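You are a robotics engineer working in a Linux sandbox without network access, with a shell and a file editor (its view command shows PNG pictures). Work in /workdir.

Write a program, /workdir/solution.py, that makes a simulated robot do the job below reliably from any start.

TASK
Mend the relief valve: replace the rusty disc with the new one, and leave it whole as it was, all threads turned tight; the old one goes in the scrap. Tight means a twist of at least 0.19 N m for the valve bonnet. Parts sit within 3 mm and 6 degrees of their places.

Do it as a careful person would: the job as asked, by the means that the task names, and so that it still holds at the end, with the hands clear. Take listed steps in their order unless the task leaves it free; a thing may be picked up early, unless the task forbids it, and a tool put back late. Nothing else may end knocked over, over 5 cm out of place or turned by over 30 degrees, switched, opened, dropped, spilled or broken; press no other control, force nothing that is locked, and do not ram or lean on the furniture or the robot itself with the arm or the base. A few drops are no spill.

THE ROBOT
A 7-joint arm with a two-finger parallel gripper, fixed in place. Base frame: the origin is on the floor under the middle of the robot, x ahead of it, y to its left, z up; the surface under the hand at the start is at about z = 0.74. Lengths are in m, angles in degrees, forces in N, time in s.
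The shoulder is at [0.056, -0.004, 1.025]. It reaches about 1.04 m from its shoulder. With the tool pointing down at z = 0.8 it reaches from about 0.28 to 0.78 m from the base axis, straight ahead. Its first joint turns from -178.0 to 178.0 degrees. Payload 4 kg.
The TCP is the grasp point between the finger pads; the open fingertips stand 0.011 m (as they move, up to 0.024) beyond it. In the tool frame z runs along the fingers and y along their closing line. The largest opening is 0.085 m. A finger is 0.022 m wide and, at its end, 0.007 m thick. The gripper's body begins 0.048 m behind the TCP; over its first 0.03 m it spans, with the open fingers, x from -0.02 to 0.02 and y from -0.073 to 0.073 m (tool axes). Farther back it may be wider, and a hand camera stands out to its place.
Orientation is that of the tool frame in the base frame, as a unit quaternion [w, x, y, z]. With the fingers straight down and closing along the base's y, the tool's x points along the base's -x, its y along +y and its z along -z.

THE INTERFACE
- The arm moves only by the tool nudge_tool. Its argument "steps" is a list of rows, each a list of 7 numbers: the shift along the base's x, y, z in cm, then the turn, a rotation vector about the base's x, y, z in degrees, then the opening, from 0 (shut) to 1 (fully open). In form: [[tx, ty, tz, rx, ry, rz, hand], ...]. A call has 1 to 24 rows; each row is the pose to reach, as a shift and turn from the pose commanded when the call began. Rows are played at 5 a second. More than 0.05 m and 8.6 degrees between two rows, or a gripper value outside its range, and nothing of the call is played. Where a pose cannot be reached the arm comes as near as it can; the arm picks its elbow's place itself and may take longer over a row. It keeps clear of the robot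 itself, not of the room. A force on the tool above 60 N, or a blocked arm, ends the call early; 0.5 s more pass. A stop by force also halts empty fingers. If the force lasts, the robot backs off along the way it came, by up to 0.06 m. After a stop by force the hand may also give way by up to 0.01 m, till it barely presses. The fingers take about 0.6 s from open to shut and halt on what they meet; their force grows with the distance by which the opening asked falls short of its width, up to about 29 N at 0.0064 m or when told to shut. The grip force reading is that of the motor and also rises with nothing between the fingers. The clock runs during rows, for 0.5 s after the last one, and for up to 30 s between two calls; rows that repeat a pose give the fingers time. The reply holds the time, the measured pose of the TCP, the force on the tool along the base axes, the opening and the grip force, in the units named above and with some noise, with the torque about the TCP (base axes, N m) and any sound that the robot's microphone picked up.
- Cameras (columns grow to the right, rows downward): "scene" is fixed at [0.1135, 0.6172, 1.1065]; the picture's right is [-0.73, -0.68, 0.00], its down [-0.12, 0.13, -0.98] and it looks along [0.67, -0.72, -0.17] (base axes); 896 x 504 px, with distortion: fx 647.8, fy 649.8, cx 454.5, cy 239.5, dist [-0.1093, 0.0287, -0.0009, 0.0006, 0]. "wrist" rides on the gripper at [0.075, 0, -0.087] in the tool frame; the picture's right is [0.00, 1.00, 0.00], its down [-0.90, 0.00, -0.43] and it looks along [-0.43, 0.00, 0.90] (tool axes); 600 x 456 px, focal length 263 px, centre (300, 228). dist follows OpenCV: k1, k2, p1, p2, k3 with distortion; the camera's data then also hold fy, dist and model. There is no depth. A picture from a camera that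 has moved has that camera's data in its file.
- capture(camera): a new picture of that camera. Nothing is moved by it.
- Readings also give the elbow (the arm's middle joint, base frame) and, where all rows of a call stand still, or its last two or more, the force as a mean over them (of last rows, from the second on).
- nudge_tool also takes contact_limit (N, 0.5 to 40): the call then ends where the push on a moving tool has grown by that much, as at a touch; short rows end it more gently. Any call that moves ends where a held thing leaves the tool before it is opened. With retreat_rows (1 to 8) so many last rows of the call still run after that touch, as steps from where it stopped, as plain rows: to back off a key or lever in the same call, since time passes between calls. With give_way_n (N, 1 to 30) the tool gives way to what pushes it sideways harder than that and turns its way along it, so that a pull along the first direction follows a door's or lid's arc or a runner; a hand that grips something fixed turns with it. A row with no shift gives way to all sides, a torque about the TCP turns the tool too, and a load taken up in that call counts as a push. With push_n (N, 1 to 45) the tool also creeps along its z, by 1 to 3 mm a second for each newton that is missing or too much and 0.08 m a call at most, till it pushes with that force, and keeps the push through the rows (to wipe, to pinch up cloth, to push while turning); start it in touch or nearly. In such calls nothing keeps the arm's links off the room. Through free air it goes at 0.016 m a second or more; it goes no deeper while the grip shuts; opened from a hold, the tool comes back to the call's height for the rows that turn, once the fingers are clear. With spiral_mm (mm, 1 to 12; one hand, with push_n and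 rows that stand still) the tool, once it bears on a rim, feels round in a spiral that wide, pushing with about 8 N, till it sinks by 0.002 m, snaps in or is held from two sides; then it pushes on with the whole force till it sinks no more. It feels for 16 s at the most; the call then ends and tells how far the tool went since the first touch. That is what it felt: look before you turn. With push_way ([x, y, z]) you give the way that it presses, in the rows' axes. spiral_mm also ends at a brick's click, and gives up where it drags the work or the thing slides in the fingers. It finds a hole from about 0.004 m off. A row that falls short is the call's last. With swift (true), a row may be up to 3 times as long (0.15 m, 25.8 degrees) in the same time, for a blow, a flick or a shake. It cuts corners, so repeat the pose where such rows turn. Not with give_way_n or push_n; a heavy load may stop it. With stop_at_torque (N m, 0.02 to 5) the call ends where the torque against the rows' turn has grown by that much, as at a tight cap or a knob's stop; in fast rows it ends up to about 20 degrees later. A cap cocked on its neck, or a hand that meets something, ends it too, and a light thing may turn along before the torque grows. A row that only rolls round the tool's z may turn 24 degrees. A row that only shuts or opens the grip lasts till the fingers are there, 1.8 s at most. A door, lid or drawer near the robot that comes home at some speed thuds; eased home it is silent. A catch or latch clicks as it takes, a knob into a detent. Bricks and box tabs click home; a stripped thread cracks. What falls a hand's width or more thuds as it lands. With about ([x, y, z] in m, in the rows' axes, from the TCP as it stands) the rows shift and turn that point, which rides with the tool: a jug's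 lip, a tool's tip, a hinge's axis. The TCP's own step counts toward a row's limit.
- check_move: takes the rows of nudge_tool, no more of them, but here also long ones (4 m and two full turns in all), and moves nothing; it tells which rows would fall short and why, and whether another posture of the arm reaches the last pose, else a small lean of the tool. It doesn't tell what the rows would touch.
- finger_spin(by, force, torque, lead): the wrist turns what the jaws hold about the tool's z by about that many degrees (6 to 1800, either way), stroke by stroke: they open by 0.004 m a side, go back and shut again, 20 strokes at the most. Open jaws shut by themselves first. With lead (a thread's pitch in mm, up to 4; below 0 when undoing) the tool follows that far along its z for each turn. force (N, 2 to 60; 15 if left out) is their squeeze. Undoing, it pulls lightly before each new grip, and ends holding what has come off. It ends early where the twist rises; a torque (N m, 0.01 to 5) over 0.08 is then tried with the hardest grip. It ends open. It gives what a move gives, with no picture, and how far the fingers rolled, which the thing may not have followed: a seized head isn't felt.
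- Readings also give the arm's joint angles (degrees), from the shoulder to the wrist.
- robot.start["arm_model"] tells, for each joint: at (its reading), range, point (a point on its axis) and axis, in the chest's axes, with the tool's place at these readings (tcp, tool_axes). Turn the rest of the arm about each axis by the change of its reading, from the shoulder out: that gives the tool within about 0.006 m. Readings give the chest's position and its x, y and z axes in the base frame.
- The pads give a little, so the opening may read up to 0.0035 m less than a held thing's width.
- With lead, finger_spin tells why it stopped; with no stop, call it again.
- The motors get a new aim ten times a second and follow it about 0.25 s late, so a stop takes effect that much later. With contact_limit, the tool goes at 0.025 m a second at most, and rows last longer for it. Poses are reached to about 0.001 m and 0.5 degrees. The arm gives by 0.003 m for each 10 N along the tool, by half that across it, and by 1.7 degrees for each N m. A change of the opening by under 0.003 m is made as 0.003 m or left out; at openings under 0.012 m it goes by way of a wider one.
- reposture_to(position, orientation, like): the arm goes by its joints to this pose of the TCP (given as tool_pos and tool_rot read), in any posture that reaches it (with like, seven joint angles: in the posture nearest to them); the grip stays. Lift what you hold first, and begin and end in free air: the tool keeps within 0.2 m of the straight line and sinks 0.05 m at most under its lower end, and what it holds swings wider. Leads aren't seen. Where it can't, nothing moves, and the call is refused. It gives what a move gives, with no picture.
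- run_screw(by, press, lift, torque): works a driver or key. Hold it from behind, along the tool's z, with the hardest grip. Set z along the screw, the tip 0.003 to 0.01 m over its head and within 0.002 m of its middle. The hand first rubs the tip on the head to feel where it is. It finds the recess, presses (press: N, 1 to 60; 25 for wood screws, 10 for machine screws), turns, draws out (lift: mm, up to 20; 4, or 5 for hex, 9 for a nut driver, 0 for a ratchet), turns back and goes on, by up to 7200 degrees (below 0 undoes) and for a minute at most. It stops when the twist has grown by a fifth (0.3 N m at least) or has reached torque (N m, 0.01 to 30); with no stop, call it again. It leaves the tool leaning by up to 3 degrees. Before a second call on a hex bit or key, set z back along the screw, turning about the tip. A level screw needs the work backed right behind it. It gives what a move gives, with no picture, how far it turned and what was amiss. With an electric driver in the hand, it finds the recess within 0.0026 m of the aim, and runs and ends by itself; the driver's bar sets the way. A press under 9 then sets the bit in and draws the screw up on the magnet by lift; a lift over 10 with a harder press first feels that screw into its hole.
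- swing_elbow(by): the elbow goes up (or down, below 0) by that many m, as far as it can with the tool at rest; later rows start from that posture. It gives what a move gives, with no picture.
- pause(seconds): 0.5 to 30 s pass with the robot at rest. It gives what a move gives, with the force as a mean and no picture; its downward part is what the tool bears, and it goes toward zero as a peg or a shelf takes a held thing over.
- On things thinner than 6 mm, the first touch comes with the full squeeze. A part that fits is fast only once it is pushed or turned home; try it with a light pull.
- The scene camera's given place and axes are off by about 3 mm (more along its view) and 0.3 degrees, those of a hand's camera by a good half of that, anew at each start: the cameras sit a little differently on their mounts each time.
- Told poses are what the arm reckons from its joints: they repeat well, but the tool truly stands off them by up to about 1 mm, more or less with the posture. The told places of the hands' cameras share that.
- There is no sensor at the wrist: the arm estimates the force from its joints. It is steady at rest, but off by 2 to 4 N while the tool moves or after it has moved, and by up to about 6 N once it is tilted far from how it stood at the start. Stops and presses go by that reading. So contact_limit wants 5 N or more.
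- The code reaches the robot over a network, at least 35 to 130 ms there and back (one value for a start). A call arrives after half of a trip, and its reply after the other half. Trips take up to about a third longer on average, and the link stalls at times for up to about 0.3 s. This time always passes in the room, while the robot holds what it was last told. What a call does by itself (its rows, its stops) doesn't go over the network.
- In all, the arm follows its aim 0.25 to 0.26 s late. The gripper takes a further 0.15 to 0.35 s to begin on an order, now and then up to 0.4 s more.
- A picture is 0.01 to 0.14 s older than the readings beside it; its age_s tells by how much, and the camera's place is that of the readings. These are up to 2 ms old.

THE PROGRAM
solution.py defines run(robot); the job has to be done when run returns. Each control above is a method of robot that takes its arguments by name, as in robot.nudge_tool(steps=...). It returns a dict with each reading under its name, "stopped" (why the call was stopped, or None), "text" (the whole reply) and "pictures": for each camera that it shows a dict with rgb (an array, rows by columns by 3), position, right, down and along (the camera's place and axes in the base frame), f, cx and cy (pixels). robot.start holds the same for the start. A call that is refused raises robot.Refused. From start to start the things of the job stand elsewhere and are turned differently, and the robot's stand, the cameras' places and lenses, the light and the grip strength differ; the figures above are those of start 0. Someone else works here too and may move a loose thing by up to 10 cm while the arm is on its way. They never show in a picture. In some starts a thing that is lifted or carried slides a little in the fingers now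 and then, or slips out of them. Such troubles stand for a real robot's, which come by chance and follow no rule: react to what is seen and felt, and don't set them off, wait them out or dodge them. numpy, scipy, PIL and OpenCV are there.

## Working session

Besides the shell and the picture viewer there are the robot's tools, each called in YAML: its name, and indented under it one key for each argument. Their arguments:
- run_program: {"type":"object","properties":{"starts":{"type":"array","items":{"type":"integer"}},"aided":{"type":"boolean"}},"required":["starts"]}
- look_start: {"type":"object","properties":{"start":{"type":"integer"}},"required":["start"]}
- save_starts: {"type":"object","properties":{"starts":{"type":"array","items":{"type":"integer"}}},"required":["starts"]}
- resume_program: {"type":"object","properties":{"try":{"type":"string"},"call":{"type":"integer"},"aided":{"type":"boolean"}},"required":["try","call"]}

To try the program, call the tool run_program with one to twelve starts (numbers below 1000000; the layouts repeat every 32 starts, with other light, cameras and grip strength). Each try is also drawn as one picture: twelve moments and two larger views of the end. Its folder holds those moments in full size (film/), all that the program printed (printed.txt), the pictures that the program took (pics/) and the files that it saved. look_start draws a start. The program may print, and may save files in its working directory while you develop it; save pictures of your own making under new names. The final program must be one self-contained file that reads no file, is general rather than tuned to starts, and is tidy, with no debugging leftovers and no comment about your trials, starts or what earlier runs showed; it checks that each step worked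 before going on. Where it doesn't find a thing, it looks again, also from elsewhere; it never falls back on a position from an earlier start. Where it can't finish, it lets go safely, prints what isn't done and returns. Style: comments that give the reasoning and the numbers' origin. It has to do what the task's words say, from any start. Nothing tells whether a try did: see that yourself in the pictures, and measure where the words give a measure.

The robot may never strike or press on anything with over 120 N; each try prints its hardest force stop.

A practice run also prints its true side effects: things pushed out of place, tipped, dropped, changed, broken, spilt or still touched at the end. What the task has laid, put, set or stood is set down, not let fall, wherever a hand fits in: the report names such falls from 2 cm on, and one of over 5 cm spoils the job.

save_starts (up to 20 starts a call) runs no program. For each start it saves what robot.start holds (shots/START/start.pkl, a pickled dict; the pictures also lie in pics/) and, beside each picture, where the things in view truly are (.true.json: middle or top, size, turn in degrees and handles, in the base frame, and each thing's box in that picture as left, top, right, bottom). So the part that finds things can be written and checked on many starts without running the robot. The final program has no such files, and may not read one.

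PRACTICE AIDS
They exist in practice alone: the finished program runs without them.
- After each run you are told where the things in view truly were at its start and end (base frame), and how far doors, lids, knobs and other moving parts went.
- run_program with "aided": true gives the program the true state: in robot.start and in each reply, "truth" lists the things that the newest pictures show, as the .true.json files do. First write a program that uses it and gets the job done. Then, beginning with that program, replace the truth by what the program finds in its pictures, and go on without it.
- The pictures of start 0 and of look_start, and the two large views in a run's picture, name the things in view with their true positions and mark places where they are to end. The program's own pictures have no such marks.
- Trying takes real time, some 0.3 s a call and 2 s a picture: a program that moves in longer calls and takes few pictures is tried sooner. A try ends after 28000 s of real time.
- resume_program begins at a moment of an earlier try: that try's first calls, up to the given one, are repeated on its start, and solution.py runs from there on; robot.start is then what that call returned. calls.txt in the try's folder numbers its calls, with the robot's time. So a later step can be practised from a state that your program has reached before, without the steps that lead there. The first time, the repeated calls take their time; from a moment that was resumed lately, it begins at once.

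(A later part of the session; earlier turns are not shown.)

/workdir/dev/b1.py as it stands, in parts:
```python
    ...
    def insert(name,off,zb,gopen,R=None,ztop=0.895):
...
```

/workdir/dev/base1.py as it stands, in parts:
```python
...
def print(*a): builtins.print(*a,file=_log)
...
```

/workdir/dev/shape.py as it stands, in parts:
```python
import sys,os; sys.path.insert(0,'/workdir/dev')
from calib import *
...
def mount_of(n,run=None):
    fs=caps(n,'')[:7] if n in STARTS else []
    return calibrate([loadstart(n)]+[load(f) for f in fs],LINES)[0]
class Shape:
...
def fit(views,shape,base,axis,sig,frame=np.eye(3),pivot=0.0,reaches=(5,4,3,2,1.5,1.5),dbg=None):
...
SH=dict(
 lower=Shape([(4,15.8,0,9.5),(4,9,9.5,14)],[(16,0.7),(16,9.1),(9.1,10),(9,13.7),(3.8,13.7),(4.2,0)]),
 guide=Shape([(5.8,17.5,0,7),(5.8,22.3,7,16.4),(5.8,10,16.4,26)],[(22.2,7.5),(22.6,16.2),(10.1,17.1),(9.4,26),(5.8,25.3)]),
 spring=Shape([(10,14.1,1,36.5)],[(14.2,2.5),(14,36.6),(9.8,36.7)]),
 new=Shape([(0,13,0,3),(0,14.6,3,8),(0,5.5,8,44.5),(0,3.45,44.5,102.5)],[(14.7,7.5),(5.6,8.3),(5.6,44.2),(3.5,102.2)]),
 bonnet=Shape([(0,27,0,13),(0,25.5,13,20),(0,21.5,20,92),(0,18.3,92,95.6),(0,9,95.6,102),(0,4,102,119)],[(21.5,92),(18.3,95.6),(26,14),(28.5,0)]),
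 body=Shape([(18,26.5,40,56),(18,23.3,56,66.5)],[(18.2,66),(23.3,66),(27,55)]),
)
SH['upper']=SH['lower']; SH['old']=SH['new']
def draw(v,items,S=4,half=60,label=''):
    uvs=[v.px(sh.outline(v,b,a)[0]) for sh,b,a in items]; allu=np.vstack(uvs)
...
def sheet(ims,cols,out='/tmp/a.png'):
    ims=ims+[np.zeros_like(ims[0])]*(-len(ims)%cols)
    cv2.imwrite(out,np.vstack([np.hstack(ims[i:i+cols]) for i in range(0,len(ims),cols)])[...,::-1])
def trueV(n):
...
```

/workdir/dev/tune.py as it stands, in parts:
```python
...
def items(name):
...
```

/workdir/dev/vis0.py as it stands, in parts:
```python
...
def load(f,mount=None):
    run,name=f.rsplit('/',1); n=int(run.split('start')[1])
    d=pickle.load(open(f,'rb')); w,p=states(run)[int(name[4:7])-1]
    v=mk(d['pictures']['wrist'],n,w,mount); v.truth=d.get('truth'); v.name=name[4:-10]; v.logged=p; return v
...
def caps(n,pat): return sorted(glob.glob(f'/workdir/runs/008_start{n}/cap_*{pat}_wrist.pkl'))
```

View /tmp/a.png

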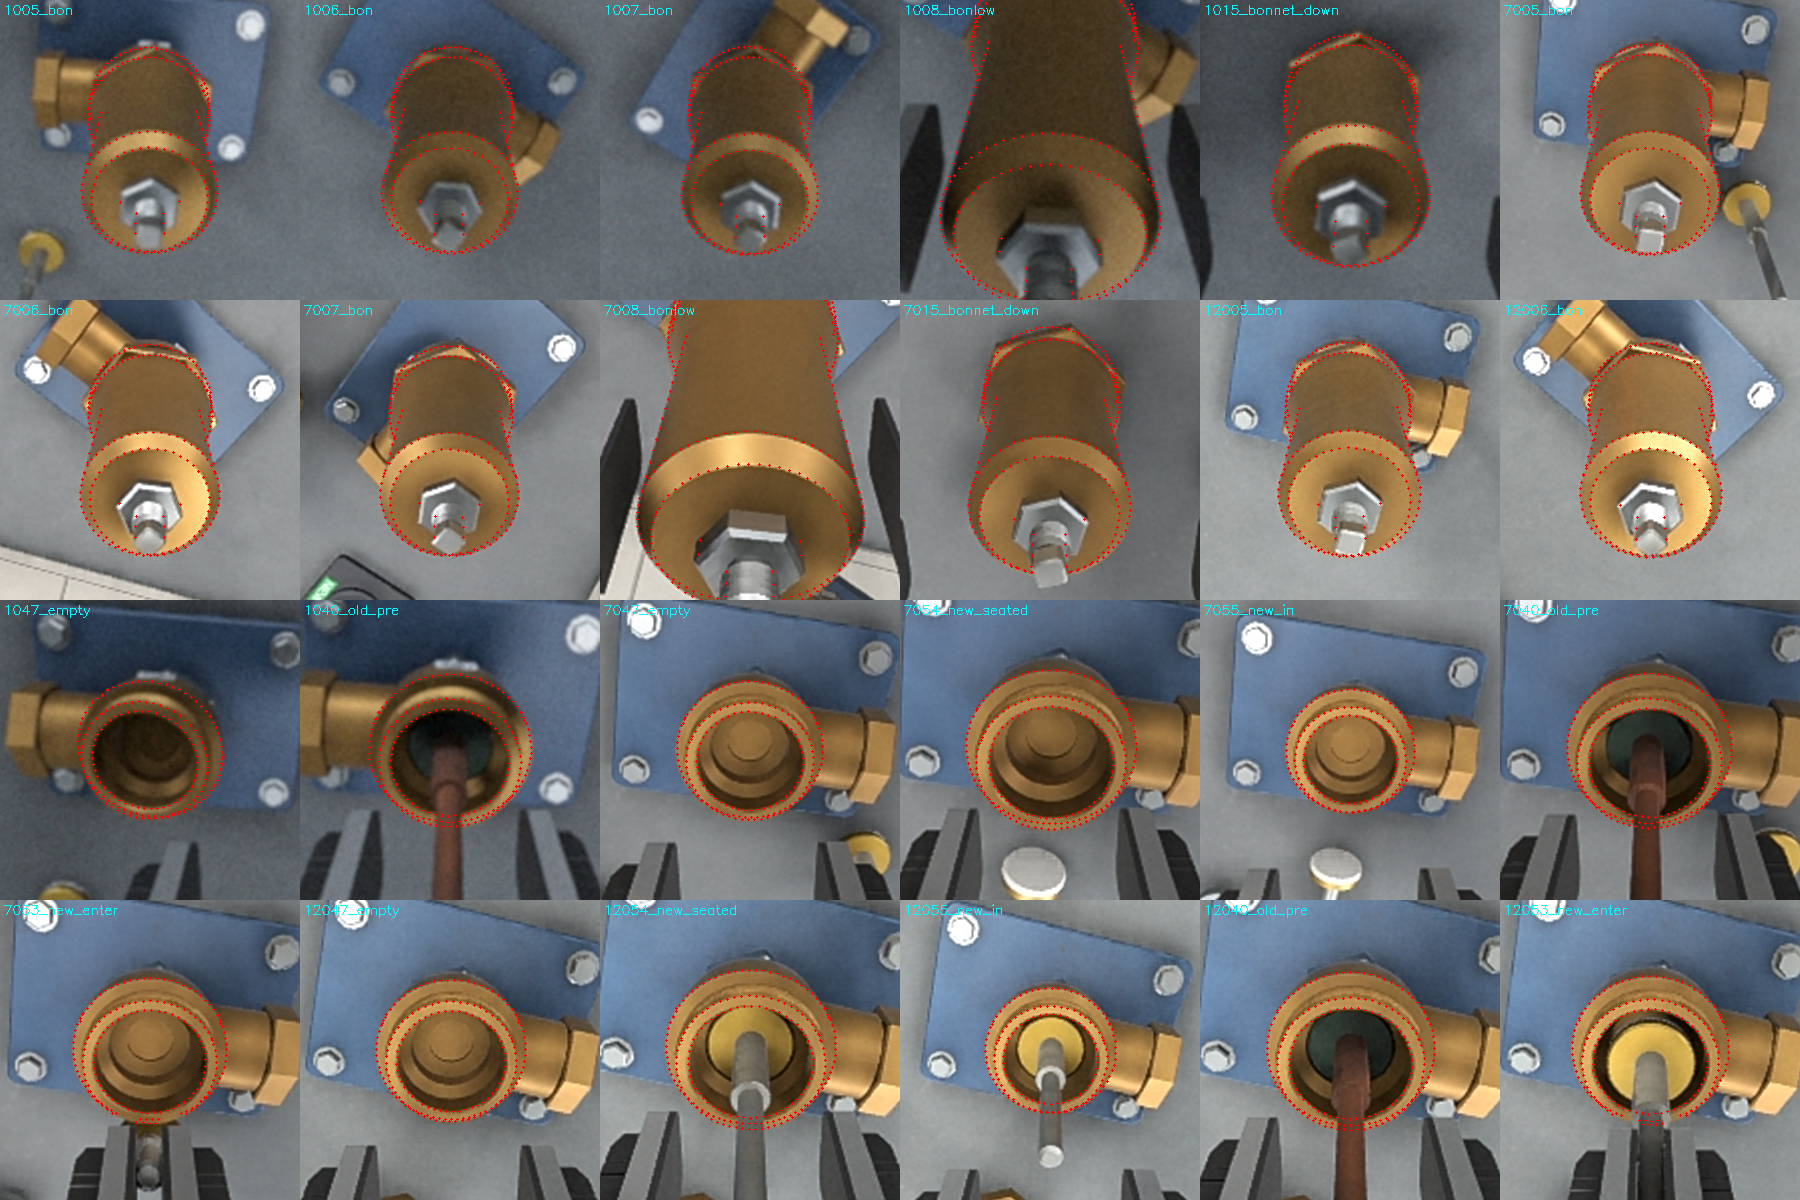

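```bash
cd /workdir; for s in 2 4 6 10 19; do echo "--- $s"; grep -E "^truth (over0|bonnet_lift2|bonnet_seated|screw|end)" runs/008_start$s/log.txt | grep -o "^truth [a-z_0-9]*\|('valve bonnet'[^)]*)" | tr '\n' ' '; echo; done; grep -E "== (do|spin|press)" runs/008_start4/log.txt | cut -c1-700;  grep -E "^truth end" runs/008_start4/log.txt; python3 -c "
import pickle
d=pickle.load(open('shots/4/start.pkl','rb')); print(d['arm_model']); print(d.keys())"
```

```text
--- 2
truth over0 ('valve bonnet', [0.72, -0.15, 0.858], 0, 90.0) truth bonnet_lift2 ('valve bonnet', [0.631, -0.261, 0.82], 0, -155.0) truth bonnet_seated ('valve bonnet', [0.72, -0.15, 0.862], 0, -155.0) truth screw ('valve bonnet', [0.72, -0.15, 0.861], 0, -95.0) truth screw ('valve bonnet', [0.72, -0.15, 0.86], 0, -35.0) truth screw ('valve bonnet', [0.72, -0.15, 0.859], 0, 24.0) truth screw ('valve bonnet', [0.72, -0.15, 0.858], 0, -150.0) truth end ('valve bonnet', [0.72, -0.15, 0.858], 0, -154.0) 
--- 4
truth over0 ('valve bonnet', [0.68, 0.2, 0.858], 0, -90.0) truth bonnet_lift2 ('valve bonnet', [0.54, 0.189, 0.819], 0, 30.0) truth bonnet_seated ('valve bonnet', [0.68, 0.2, 0.862], 0, 30.0) truth screw ('valve bonnet', [0.68, 0.2, 0.861], 0, 92.0) truth screw ('valve bonnet', [0.68, 0.2, 0.86], 0, 152.0) truth screw ('valve bonnet', [0.68, 0.2, 0.859], 0, -148.0) truth screw ('valve bonnet', [0.68, 0.2, 0.858], 0, 31.0) truth end ('valve bonnet', [0.68, 0.2, 0.858], 0, 29.0) 
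--- 6
truth over0 ('valve bonnet', [0.68, 0.1, 0.858], 0, -90.0) truth bonnet_lift2 ('valve bonnet', [0.54, 0.1, 0.82], 0, 24.0) truth bonnet_seated ('valve bonnet', [0.68, 0.1, 0.862], 0, 24.0) truth screw ('valve bonnet', [0.68, 0.1, 0.861], 0, 84.0) truth screw ('valve bonnet', [0.68, 0.1, 0.86], 0, 144.0) truth screw ('valve bonnet', [0.68, 0.1, 0.859], 0, -156.0) truth screw ('valve bonnet', [0.68, 0.1, 0.858], 0, 27.0) truth end ('valve bonnet', [0.68, 0.1, 0.858], 0, 23.0) 
--- 10
truth over0 ('valve bonnet', [0.68, 0.05, 0.858], 0, -90.0) truth bonnet_lift2 ('valve bonnet', [0.681, 0.192, 0.82], 0, 19.0) truth bonnet_seated ('valve bonnet', [0.68, 0.05, 0.862], 0, 19.0) truth screw ('valve bonnet', [0.68, 0.05, 0.861], 0, 79.0) truth screw ('valve bonnet', [0.68, 0.05, 0.86], 0, 140.0) truth screw ('valve bonnet', [0.68, 0.05, 0.859], 0, -160.0) truth screw ('valve bonnet', [0.68, 0.05, 0.858], 0, 36.0) truth end ('valve bonnet', [0.68, 0.05, 0.858], 0, 23.0) 
--- 19
truth over0 ('valve bonnet', [0.68, 0.25, 0.858], 0, -90.0) truth bonnet_lift2 ('valve bonnet', [0.541, 0.25, 0.82], 0, 30.0) truth bonnet_seated ('valve bonnet', [0.68, 0.25, 0.862], 0, 25.0) truth screw ('valve bonnet', [0.68, 0.25, 0.861], 0, 85.0) truth screw ('valve bonnet', [0.68, 0.25, 0.86], 0, 145.0) truth screw ('valve bonnet', [0.68, 0.25, 0.859], 0, -155.0) truth screw ('valve bonnet', [0.68, 0.25, 0.858], 0, 34.0) truth end ('valve bonnet', [0.68, 0.25, 0.858], 0, 31.0) 
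== press t 395.8 [0.6805, 0.1999, 0.8879] err [ 0.5 -0.1  0.9] F [0.5, 1.3, -0.3] M [-0.3, -0.01, 0.02] w 0.0424 gf 27.1 J [2, 63, -52, 46, 44, 85, 131] []
== do t 401.2 [0.6804, 0.1999, 0.8861] err [ 0.4 -0.1  0.3] F [-1.9, 2.0, -0.8] M [0.08, -0.05, -0.12] w 0.042 gf 26.1 J [37, 63, 60, 49, -50, 88, -128] []
== do t 419.3 [0.6802, 0.2002, 0.8844] err [ 0.2  0.2 -0.1] F [-2.6, 2.2, -2.8] M [0.08, -0.08, -0.04] w 0.0428 gf 27.0 J [37, 63, 60, 50, -50, 88, -128] []
== do t 433.6 [0.6803, 0.2, 0.8834] err [0.3 0.  0.1] F [-1.2, 1.0, -2.6] M [0.11, 0.13, -0.11] w 0.0428 gf 26.8 J [28, 56, 27, 49, -23, 78, -139] []
== do t 446.1 [0.6811, 0.1994, 0.8825] err [0. 0. 0.] F [2.4, 1.5, -1.5] M [0.0, 0.09, -0.41] w 0.042 gf 26.7 J [19, 55, 4, 49, -4, 76, -30] ['stopped in row 16: the torque grew by the amount asked; the commanded pose is now the measured one']
== spin t 459.9 [0.6794, 0.2, 0.8827] err [0. 0. 0.] F [0.6, 0.4, -2.6] M [0.08, 0.07, -0.06] w 0.064 gf 0.2 J [19, 55, 5, 49, -4, 76, -32] ['mean force: [0.66, 0.3, -2.67]', 'fingers rolled: 1.0', 'strokes: 2', 'stopped: the twist at the wrist rose to the torque asked for']
truth end [('new disc', [0.68, 0.2, 0.835], 0, -132.0), ('spindle guide', [0.68, 0.2, 0.813], 0, -89.0), ('spring plate', [0.681, 0.2, 0.835], 0, -91.0), ('valve spring', [0.681, 0.2, 0.856], 0, -90.0), ('valve bonnet', [0.68, 0.2, 0.858], 0, 29.0), ('rusty disc', [0.67, -0.107, 0.796], 0, -90.0)]
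{'at': [50.17, 10.92, 0.05, 94.36, -0.02, 74.74, 129.89], 'range': [[-175.0, 175.0], [-126.0, 126.0], [-175.0, 175.0], [2.0, 145.0], [-175.0, 175.0], [-117.0, 117.0], [-175.0, 175.0]], 'point': [[0.06, 0.0, -0.1284], [0.0641, -0.0034, 0.0], [0.0945, 0.0231, 0.2066], [0.1152, 0.0577, 0.4131], [0.2392, 0.2161, 0.3582], [0.3046, 0.2946, 0.3303], [0.3044, 0.2947, 0.1629]], 'axis': [[0.0, 0.0, 1.0], [-0.7679, 0.6405, 0.0], [-0.1213, -0.1454, -0.9819], [-0.7673, 0.6412, -0.0002], [-0.6186, -0.7402, 0.2635], [-0.7673, 0.6413, 0.0001], [0.0002, 0.0001, 1.0]], 'slides': [False, False, False, False, False, False, False], 'tcp': [0.3044, 0.2947, 0.0208], 'tool_axes': [[-1.0, -0.0001, 0.0002], [-0.0001, 1.0, -0.0001], [-0.0002, -0.0001, -1.0]]}
dict_keys(['stopped', 'text', 'clock', 'tool_pos', 'tool_rot', 'contact_force', 'moment', 'grip_width', 'grip_force', 'joint angles', 'elbow', 'chest position', 'chest axes', 'pictures', 'arm_model'])
```

```bash
cd /workdir; python3 - <<'E'
s=open('dev/shape.py').read()
i=s.index(" bonnet=Shape"); j=s.index(")\nSH['upper']")
s=s[:i]+""" bonnet=Shape([(0,27,0,15),(0,21.5,15,92.4),(0,18,92.4,96.8),(0,9,96.8,102),(0,4,102,119)],[(21.5,92.4),(18.1,96.8),(27.3,15),(28.5,0)]),
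 body=Shape([(19.6,27.8,40,57),(19.6,23.2,57,67.5)],[(19.6,66.8),(23.3,67.7),(28.1,57.2)]),
"""+s[j:]
open('dev/shape.py','w').write(s)
E
cat > /tmp/t.py <<'E'
import sys; sys.path.insert(0,'/workdir/dev')
from shape import *
np.set_printoptions(precision=2)
def hs(px):
    h=cv2.cvtColor(px[None].astype(np.float32),cv2.COLOR_RGB2HSV)[0]; h[:,0]=(h[:,0]+60)%360-60; return h
S={}
def ring(r,z,n=16): a=np.linspace(0,6.28,n,endpoint=False); return np.column_stack([r*np.cos(a),r*np.sin(a),z+0*a])*MM
for n in STARTS:
    m=mount_of(n)
    for name,pts_,sts in [('guide',ring(16,16),['down','far','near']),('spring',ring(12,36),['down']),('new',ring(10.5,8),['far','near']),('bonnet',np.vstack([ring(14,97),ring(1,50)]),['down']),('lower',ring(12.5,9),['down','far']),('upper',ring(10,0),['down','far']),('old',np.vstack([ring(0.5,z,2) for z in range(20,100,10)]),['down']),('oldfoot',ring(10.5,8),['down'])]:
        for st in sts:
            for f in caps(n,name.replace('foot','')+'_'+st):
                if (n,name) in((1,'new'),(7,'spring'),(8,'upper')): continue
                v=load(f,m); nm=name.replace('foot',''); ax=-UP if name=='upper' else UP
                b,a,q,c=fit([v],SH[nm],np.array([*v.tcp[:2],0.74+0.014*(name=='upper')+0.004*(nm=='old')]),ax,[10,10,.3,.01,.01,.01])
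                uv=v.px(b+pts_).round().astype(int); S.setdefault(name,[]).append(hs(v.sm[uv[:,1],uv[:,0]]))
                if name=='old':
                    uv=v.px(b+ring(35,0)).round().astype(int); S.setdefault('tray',[]).append(hs(v.sm[uv[:,1],uv[:,0]]))
                if name=='lower':
                    uv=v.px(b+np.vstack([ring(25,0),ring(45,0)])).round().astype(int); uv=uv[uv[:,1]<255]; S.setdefault('table',[]).append(hs(v.sm[uv[:,1],uv[:,0]]))
    v=load(caps(n,'bon')[0],m); uv=v.px(np.array([*trueV(n),0.746])+ring(40,0,40)).round().astype(int); h=hs(v.sm[uv[:,1],uv[:,0]]); S.setdefault('blue',[]).append(h[h[:,0]>150])
for k,a in S.items():
    a=np.vstack(a); print(k.ljust(8),'H',np.percentile(a[:,0],[5,20,50,80,95]).round(),'S',np.percentile(a[:,1],[5,20,50,80,95]),'V',np.percentile(a[:,2],[5,20,50,80,95]))
ims=[]
for n in (1,2,4,19):
  for k in (0,2,3):
    v=load(caps(n,'')[k],mount_of(n)); sm=cv2.GaussianBlur(v.im,(0,0),2.0); lum=sm.mean(2); ch=(sm.max(2)-sm.min(2))/lum
    g=np.hypot(cv2.Sobel(lum,-1,1,0,scale=1/8),cv2.Sobel(lum,-1,0,1,scale=1/8))/lum
    ims.append(np.dstack([np.clip(ch/0.15,0,1),np.clip(g/0.04,0,1),np.clip(lum/2,0,1)])*255)
sheet([i.astype(np.uint8) for i in ims],3)
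E
python3 /tmp/t.py
```

```text
guide    H [39. 40. 41. 41. 42.] S [0.6  0.61 0.63 0.64 0.66] V [1.05 1.17 1.26 1.39 1.52]
spring   H [134. 135. 136. 136. 137.] S [0.41 0.44 0.46 0.49 0.51] V [0.61 0.7  0.82 0.96 1.06]
new      H [36. 40. 41. 42. 45.] S [0.1  0.4  0.61 0.63 0.64] V [0.84 1.13 1.47 1.63 2.09]
bonnet   H [32. 33. 33. 34. 35.] S [0.29 0.56 0.59 0.6  0.61] V [0.78 0.96 1.06 1.11 1.31]
lower    H [ 33.  52.  72. 117. 146.] S [0.   0.01 0.01 0.02 0.02] V [0.81 0.96 1.11 1.24 1.35]
table    H [-19.  28.  84. 204. 240.] S [0.   0.   0.01 0.01 0.02] V [0.68 0.75 0.87 0.99 1.03]
upper    H [ 39.  57.  85. 134. 167.] S [0.   0.01 0.01 0.02 0.04] V [1.02 1.15 1.34 1.42 2.  ]
old      H [12. 15. 16. 17. 17.] S [0.49 0.54 0.58 0.6  0.62] V [0.62 0.66 0.72 0.8  1.06]
tray     H [2. 2. 2. 3. 6.] S [0.62 0.7  0.72 0.74 0.76] V [0.8  1.17 1.43 1.57 1.62]
oldfoot  H [ 16.  23. 123. 130. 134.] S [0.15 0.16 0.19 0.35 0.53] V [0.52 0.58 0.67 0.72 0.84]
blue     H [214. 215. 216. 216. 217.] S [0.23 0.29 0.31 0.33 0.38] V [0.64 0.8  0.95 1.01 1.04]
```

View /tmp/a.png

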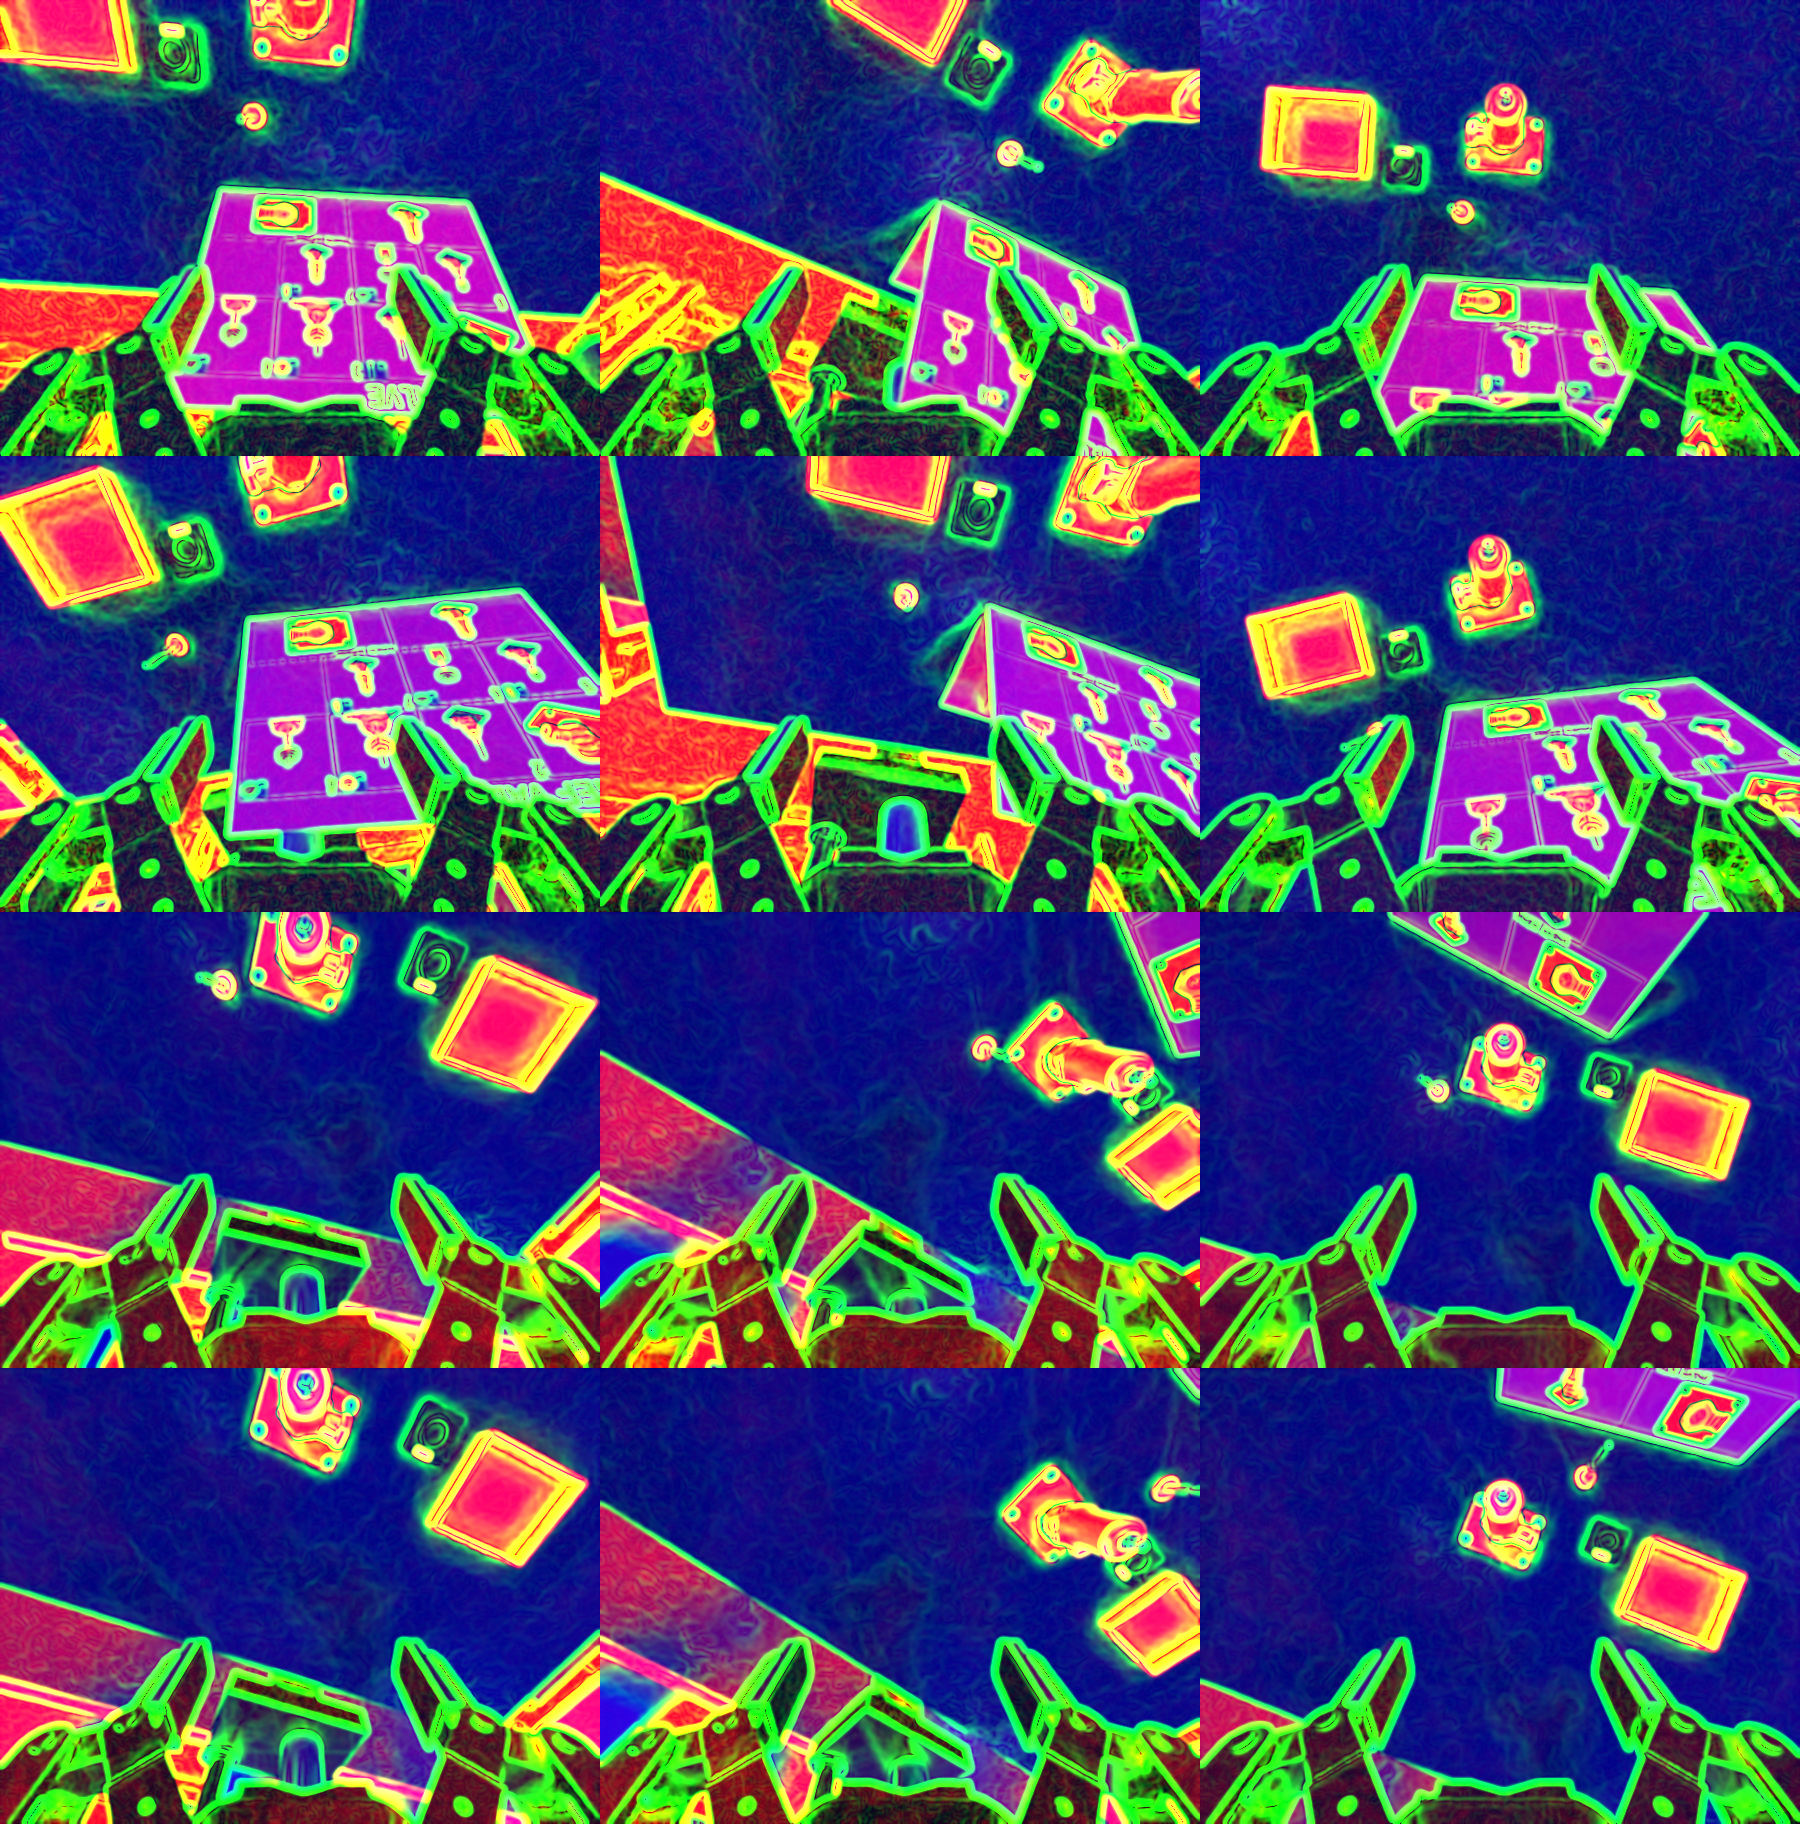

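```bash
cd /workdir; cat > /tmp/t.py <<'E'
import sys; sys.path.insert(0,'/workdir/dev')
from shape import *
ims=[]
for n in (4,19,10):
    f=glob.glob(f'runs/008_start{n}/cap_043_s_scene.pkl')[0]; p=pickle.load(open(f,'rb'))['pictures']['scene']; v=load(caps(n,'old_lift')[0])
    A=np.array([p['right'],p['down'],p['along']]); K=np.array([[p['f'],0,p['cx']],[0,p.get('fy',p['f']),p['cy']],[0,0,1]])
    pr=lambda Q: cv2.projectPoints((v.tcp+np.array(Q,float)*MM@v.tool.T-p['position'])@A.T,np.zeros(3),np.zeros(3),K,np.array(p.get('dist',[0]*5),float))[0][:,0]
    c=pr([[30,0,-110]])[0].astype(int); S=2; o=c-[140,170]
    im=cv2.warpAffine(p['rgb'],np.array([[S,0,-o[0]*S],[0,S,-o[1]*S]],float),(600,680),flags=cv2.INTER_CUBIC)
    d=np.linalg.norm(v.tcp-p['position'])
    for x,y,z,r in [(0,0,-75,30),(0,0,-115,42),(80,0,-100,28),(45,0,-125,25),(0,0,-170,48),(0,0,-230,48),(0,40,-55,22),(0,-40,-55,22),(0,0,15,10)]:
        u=(pr([[x,y,z]])[0]-o)*S; cv2.circle(im,tuple(u.astype(int).tolist()),int(r*MM/((v.tcp-p['position'])@A[2])*p['f']*S),(255,0,0),1)
    ims.append(im)
sheet(ims,3)
E
python3 /tmp/t.py
```

```text
(no output)
```

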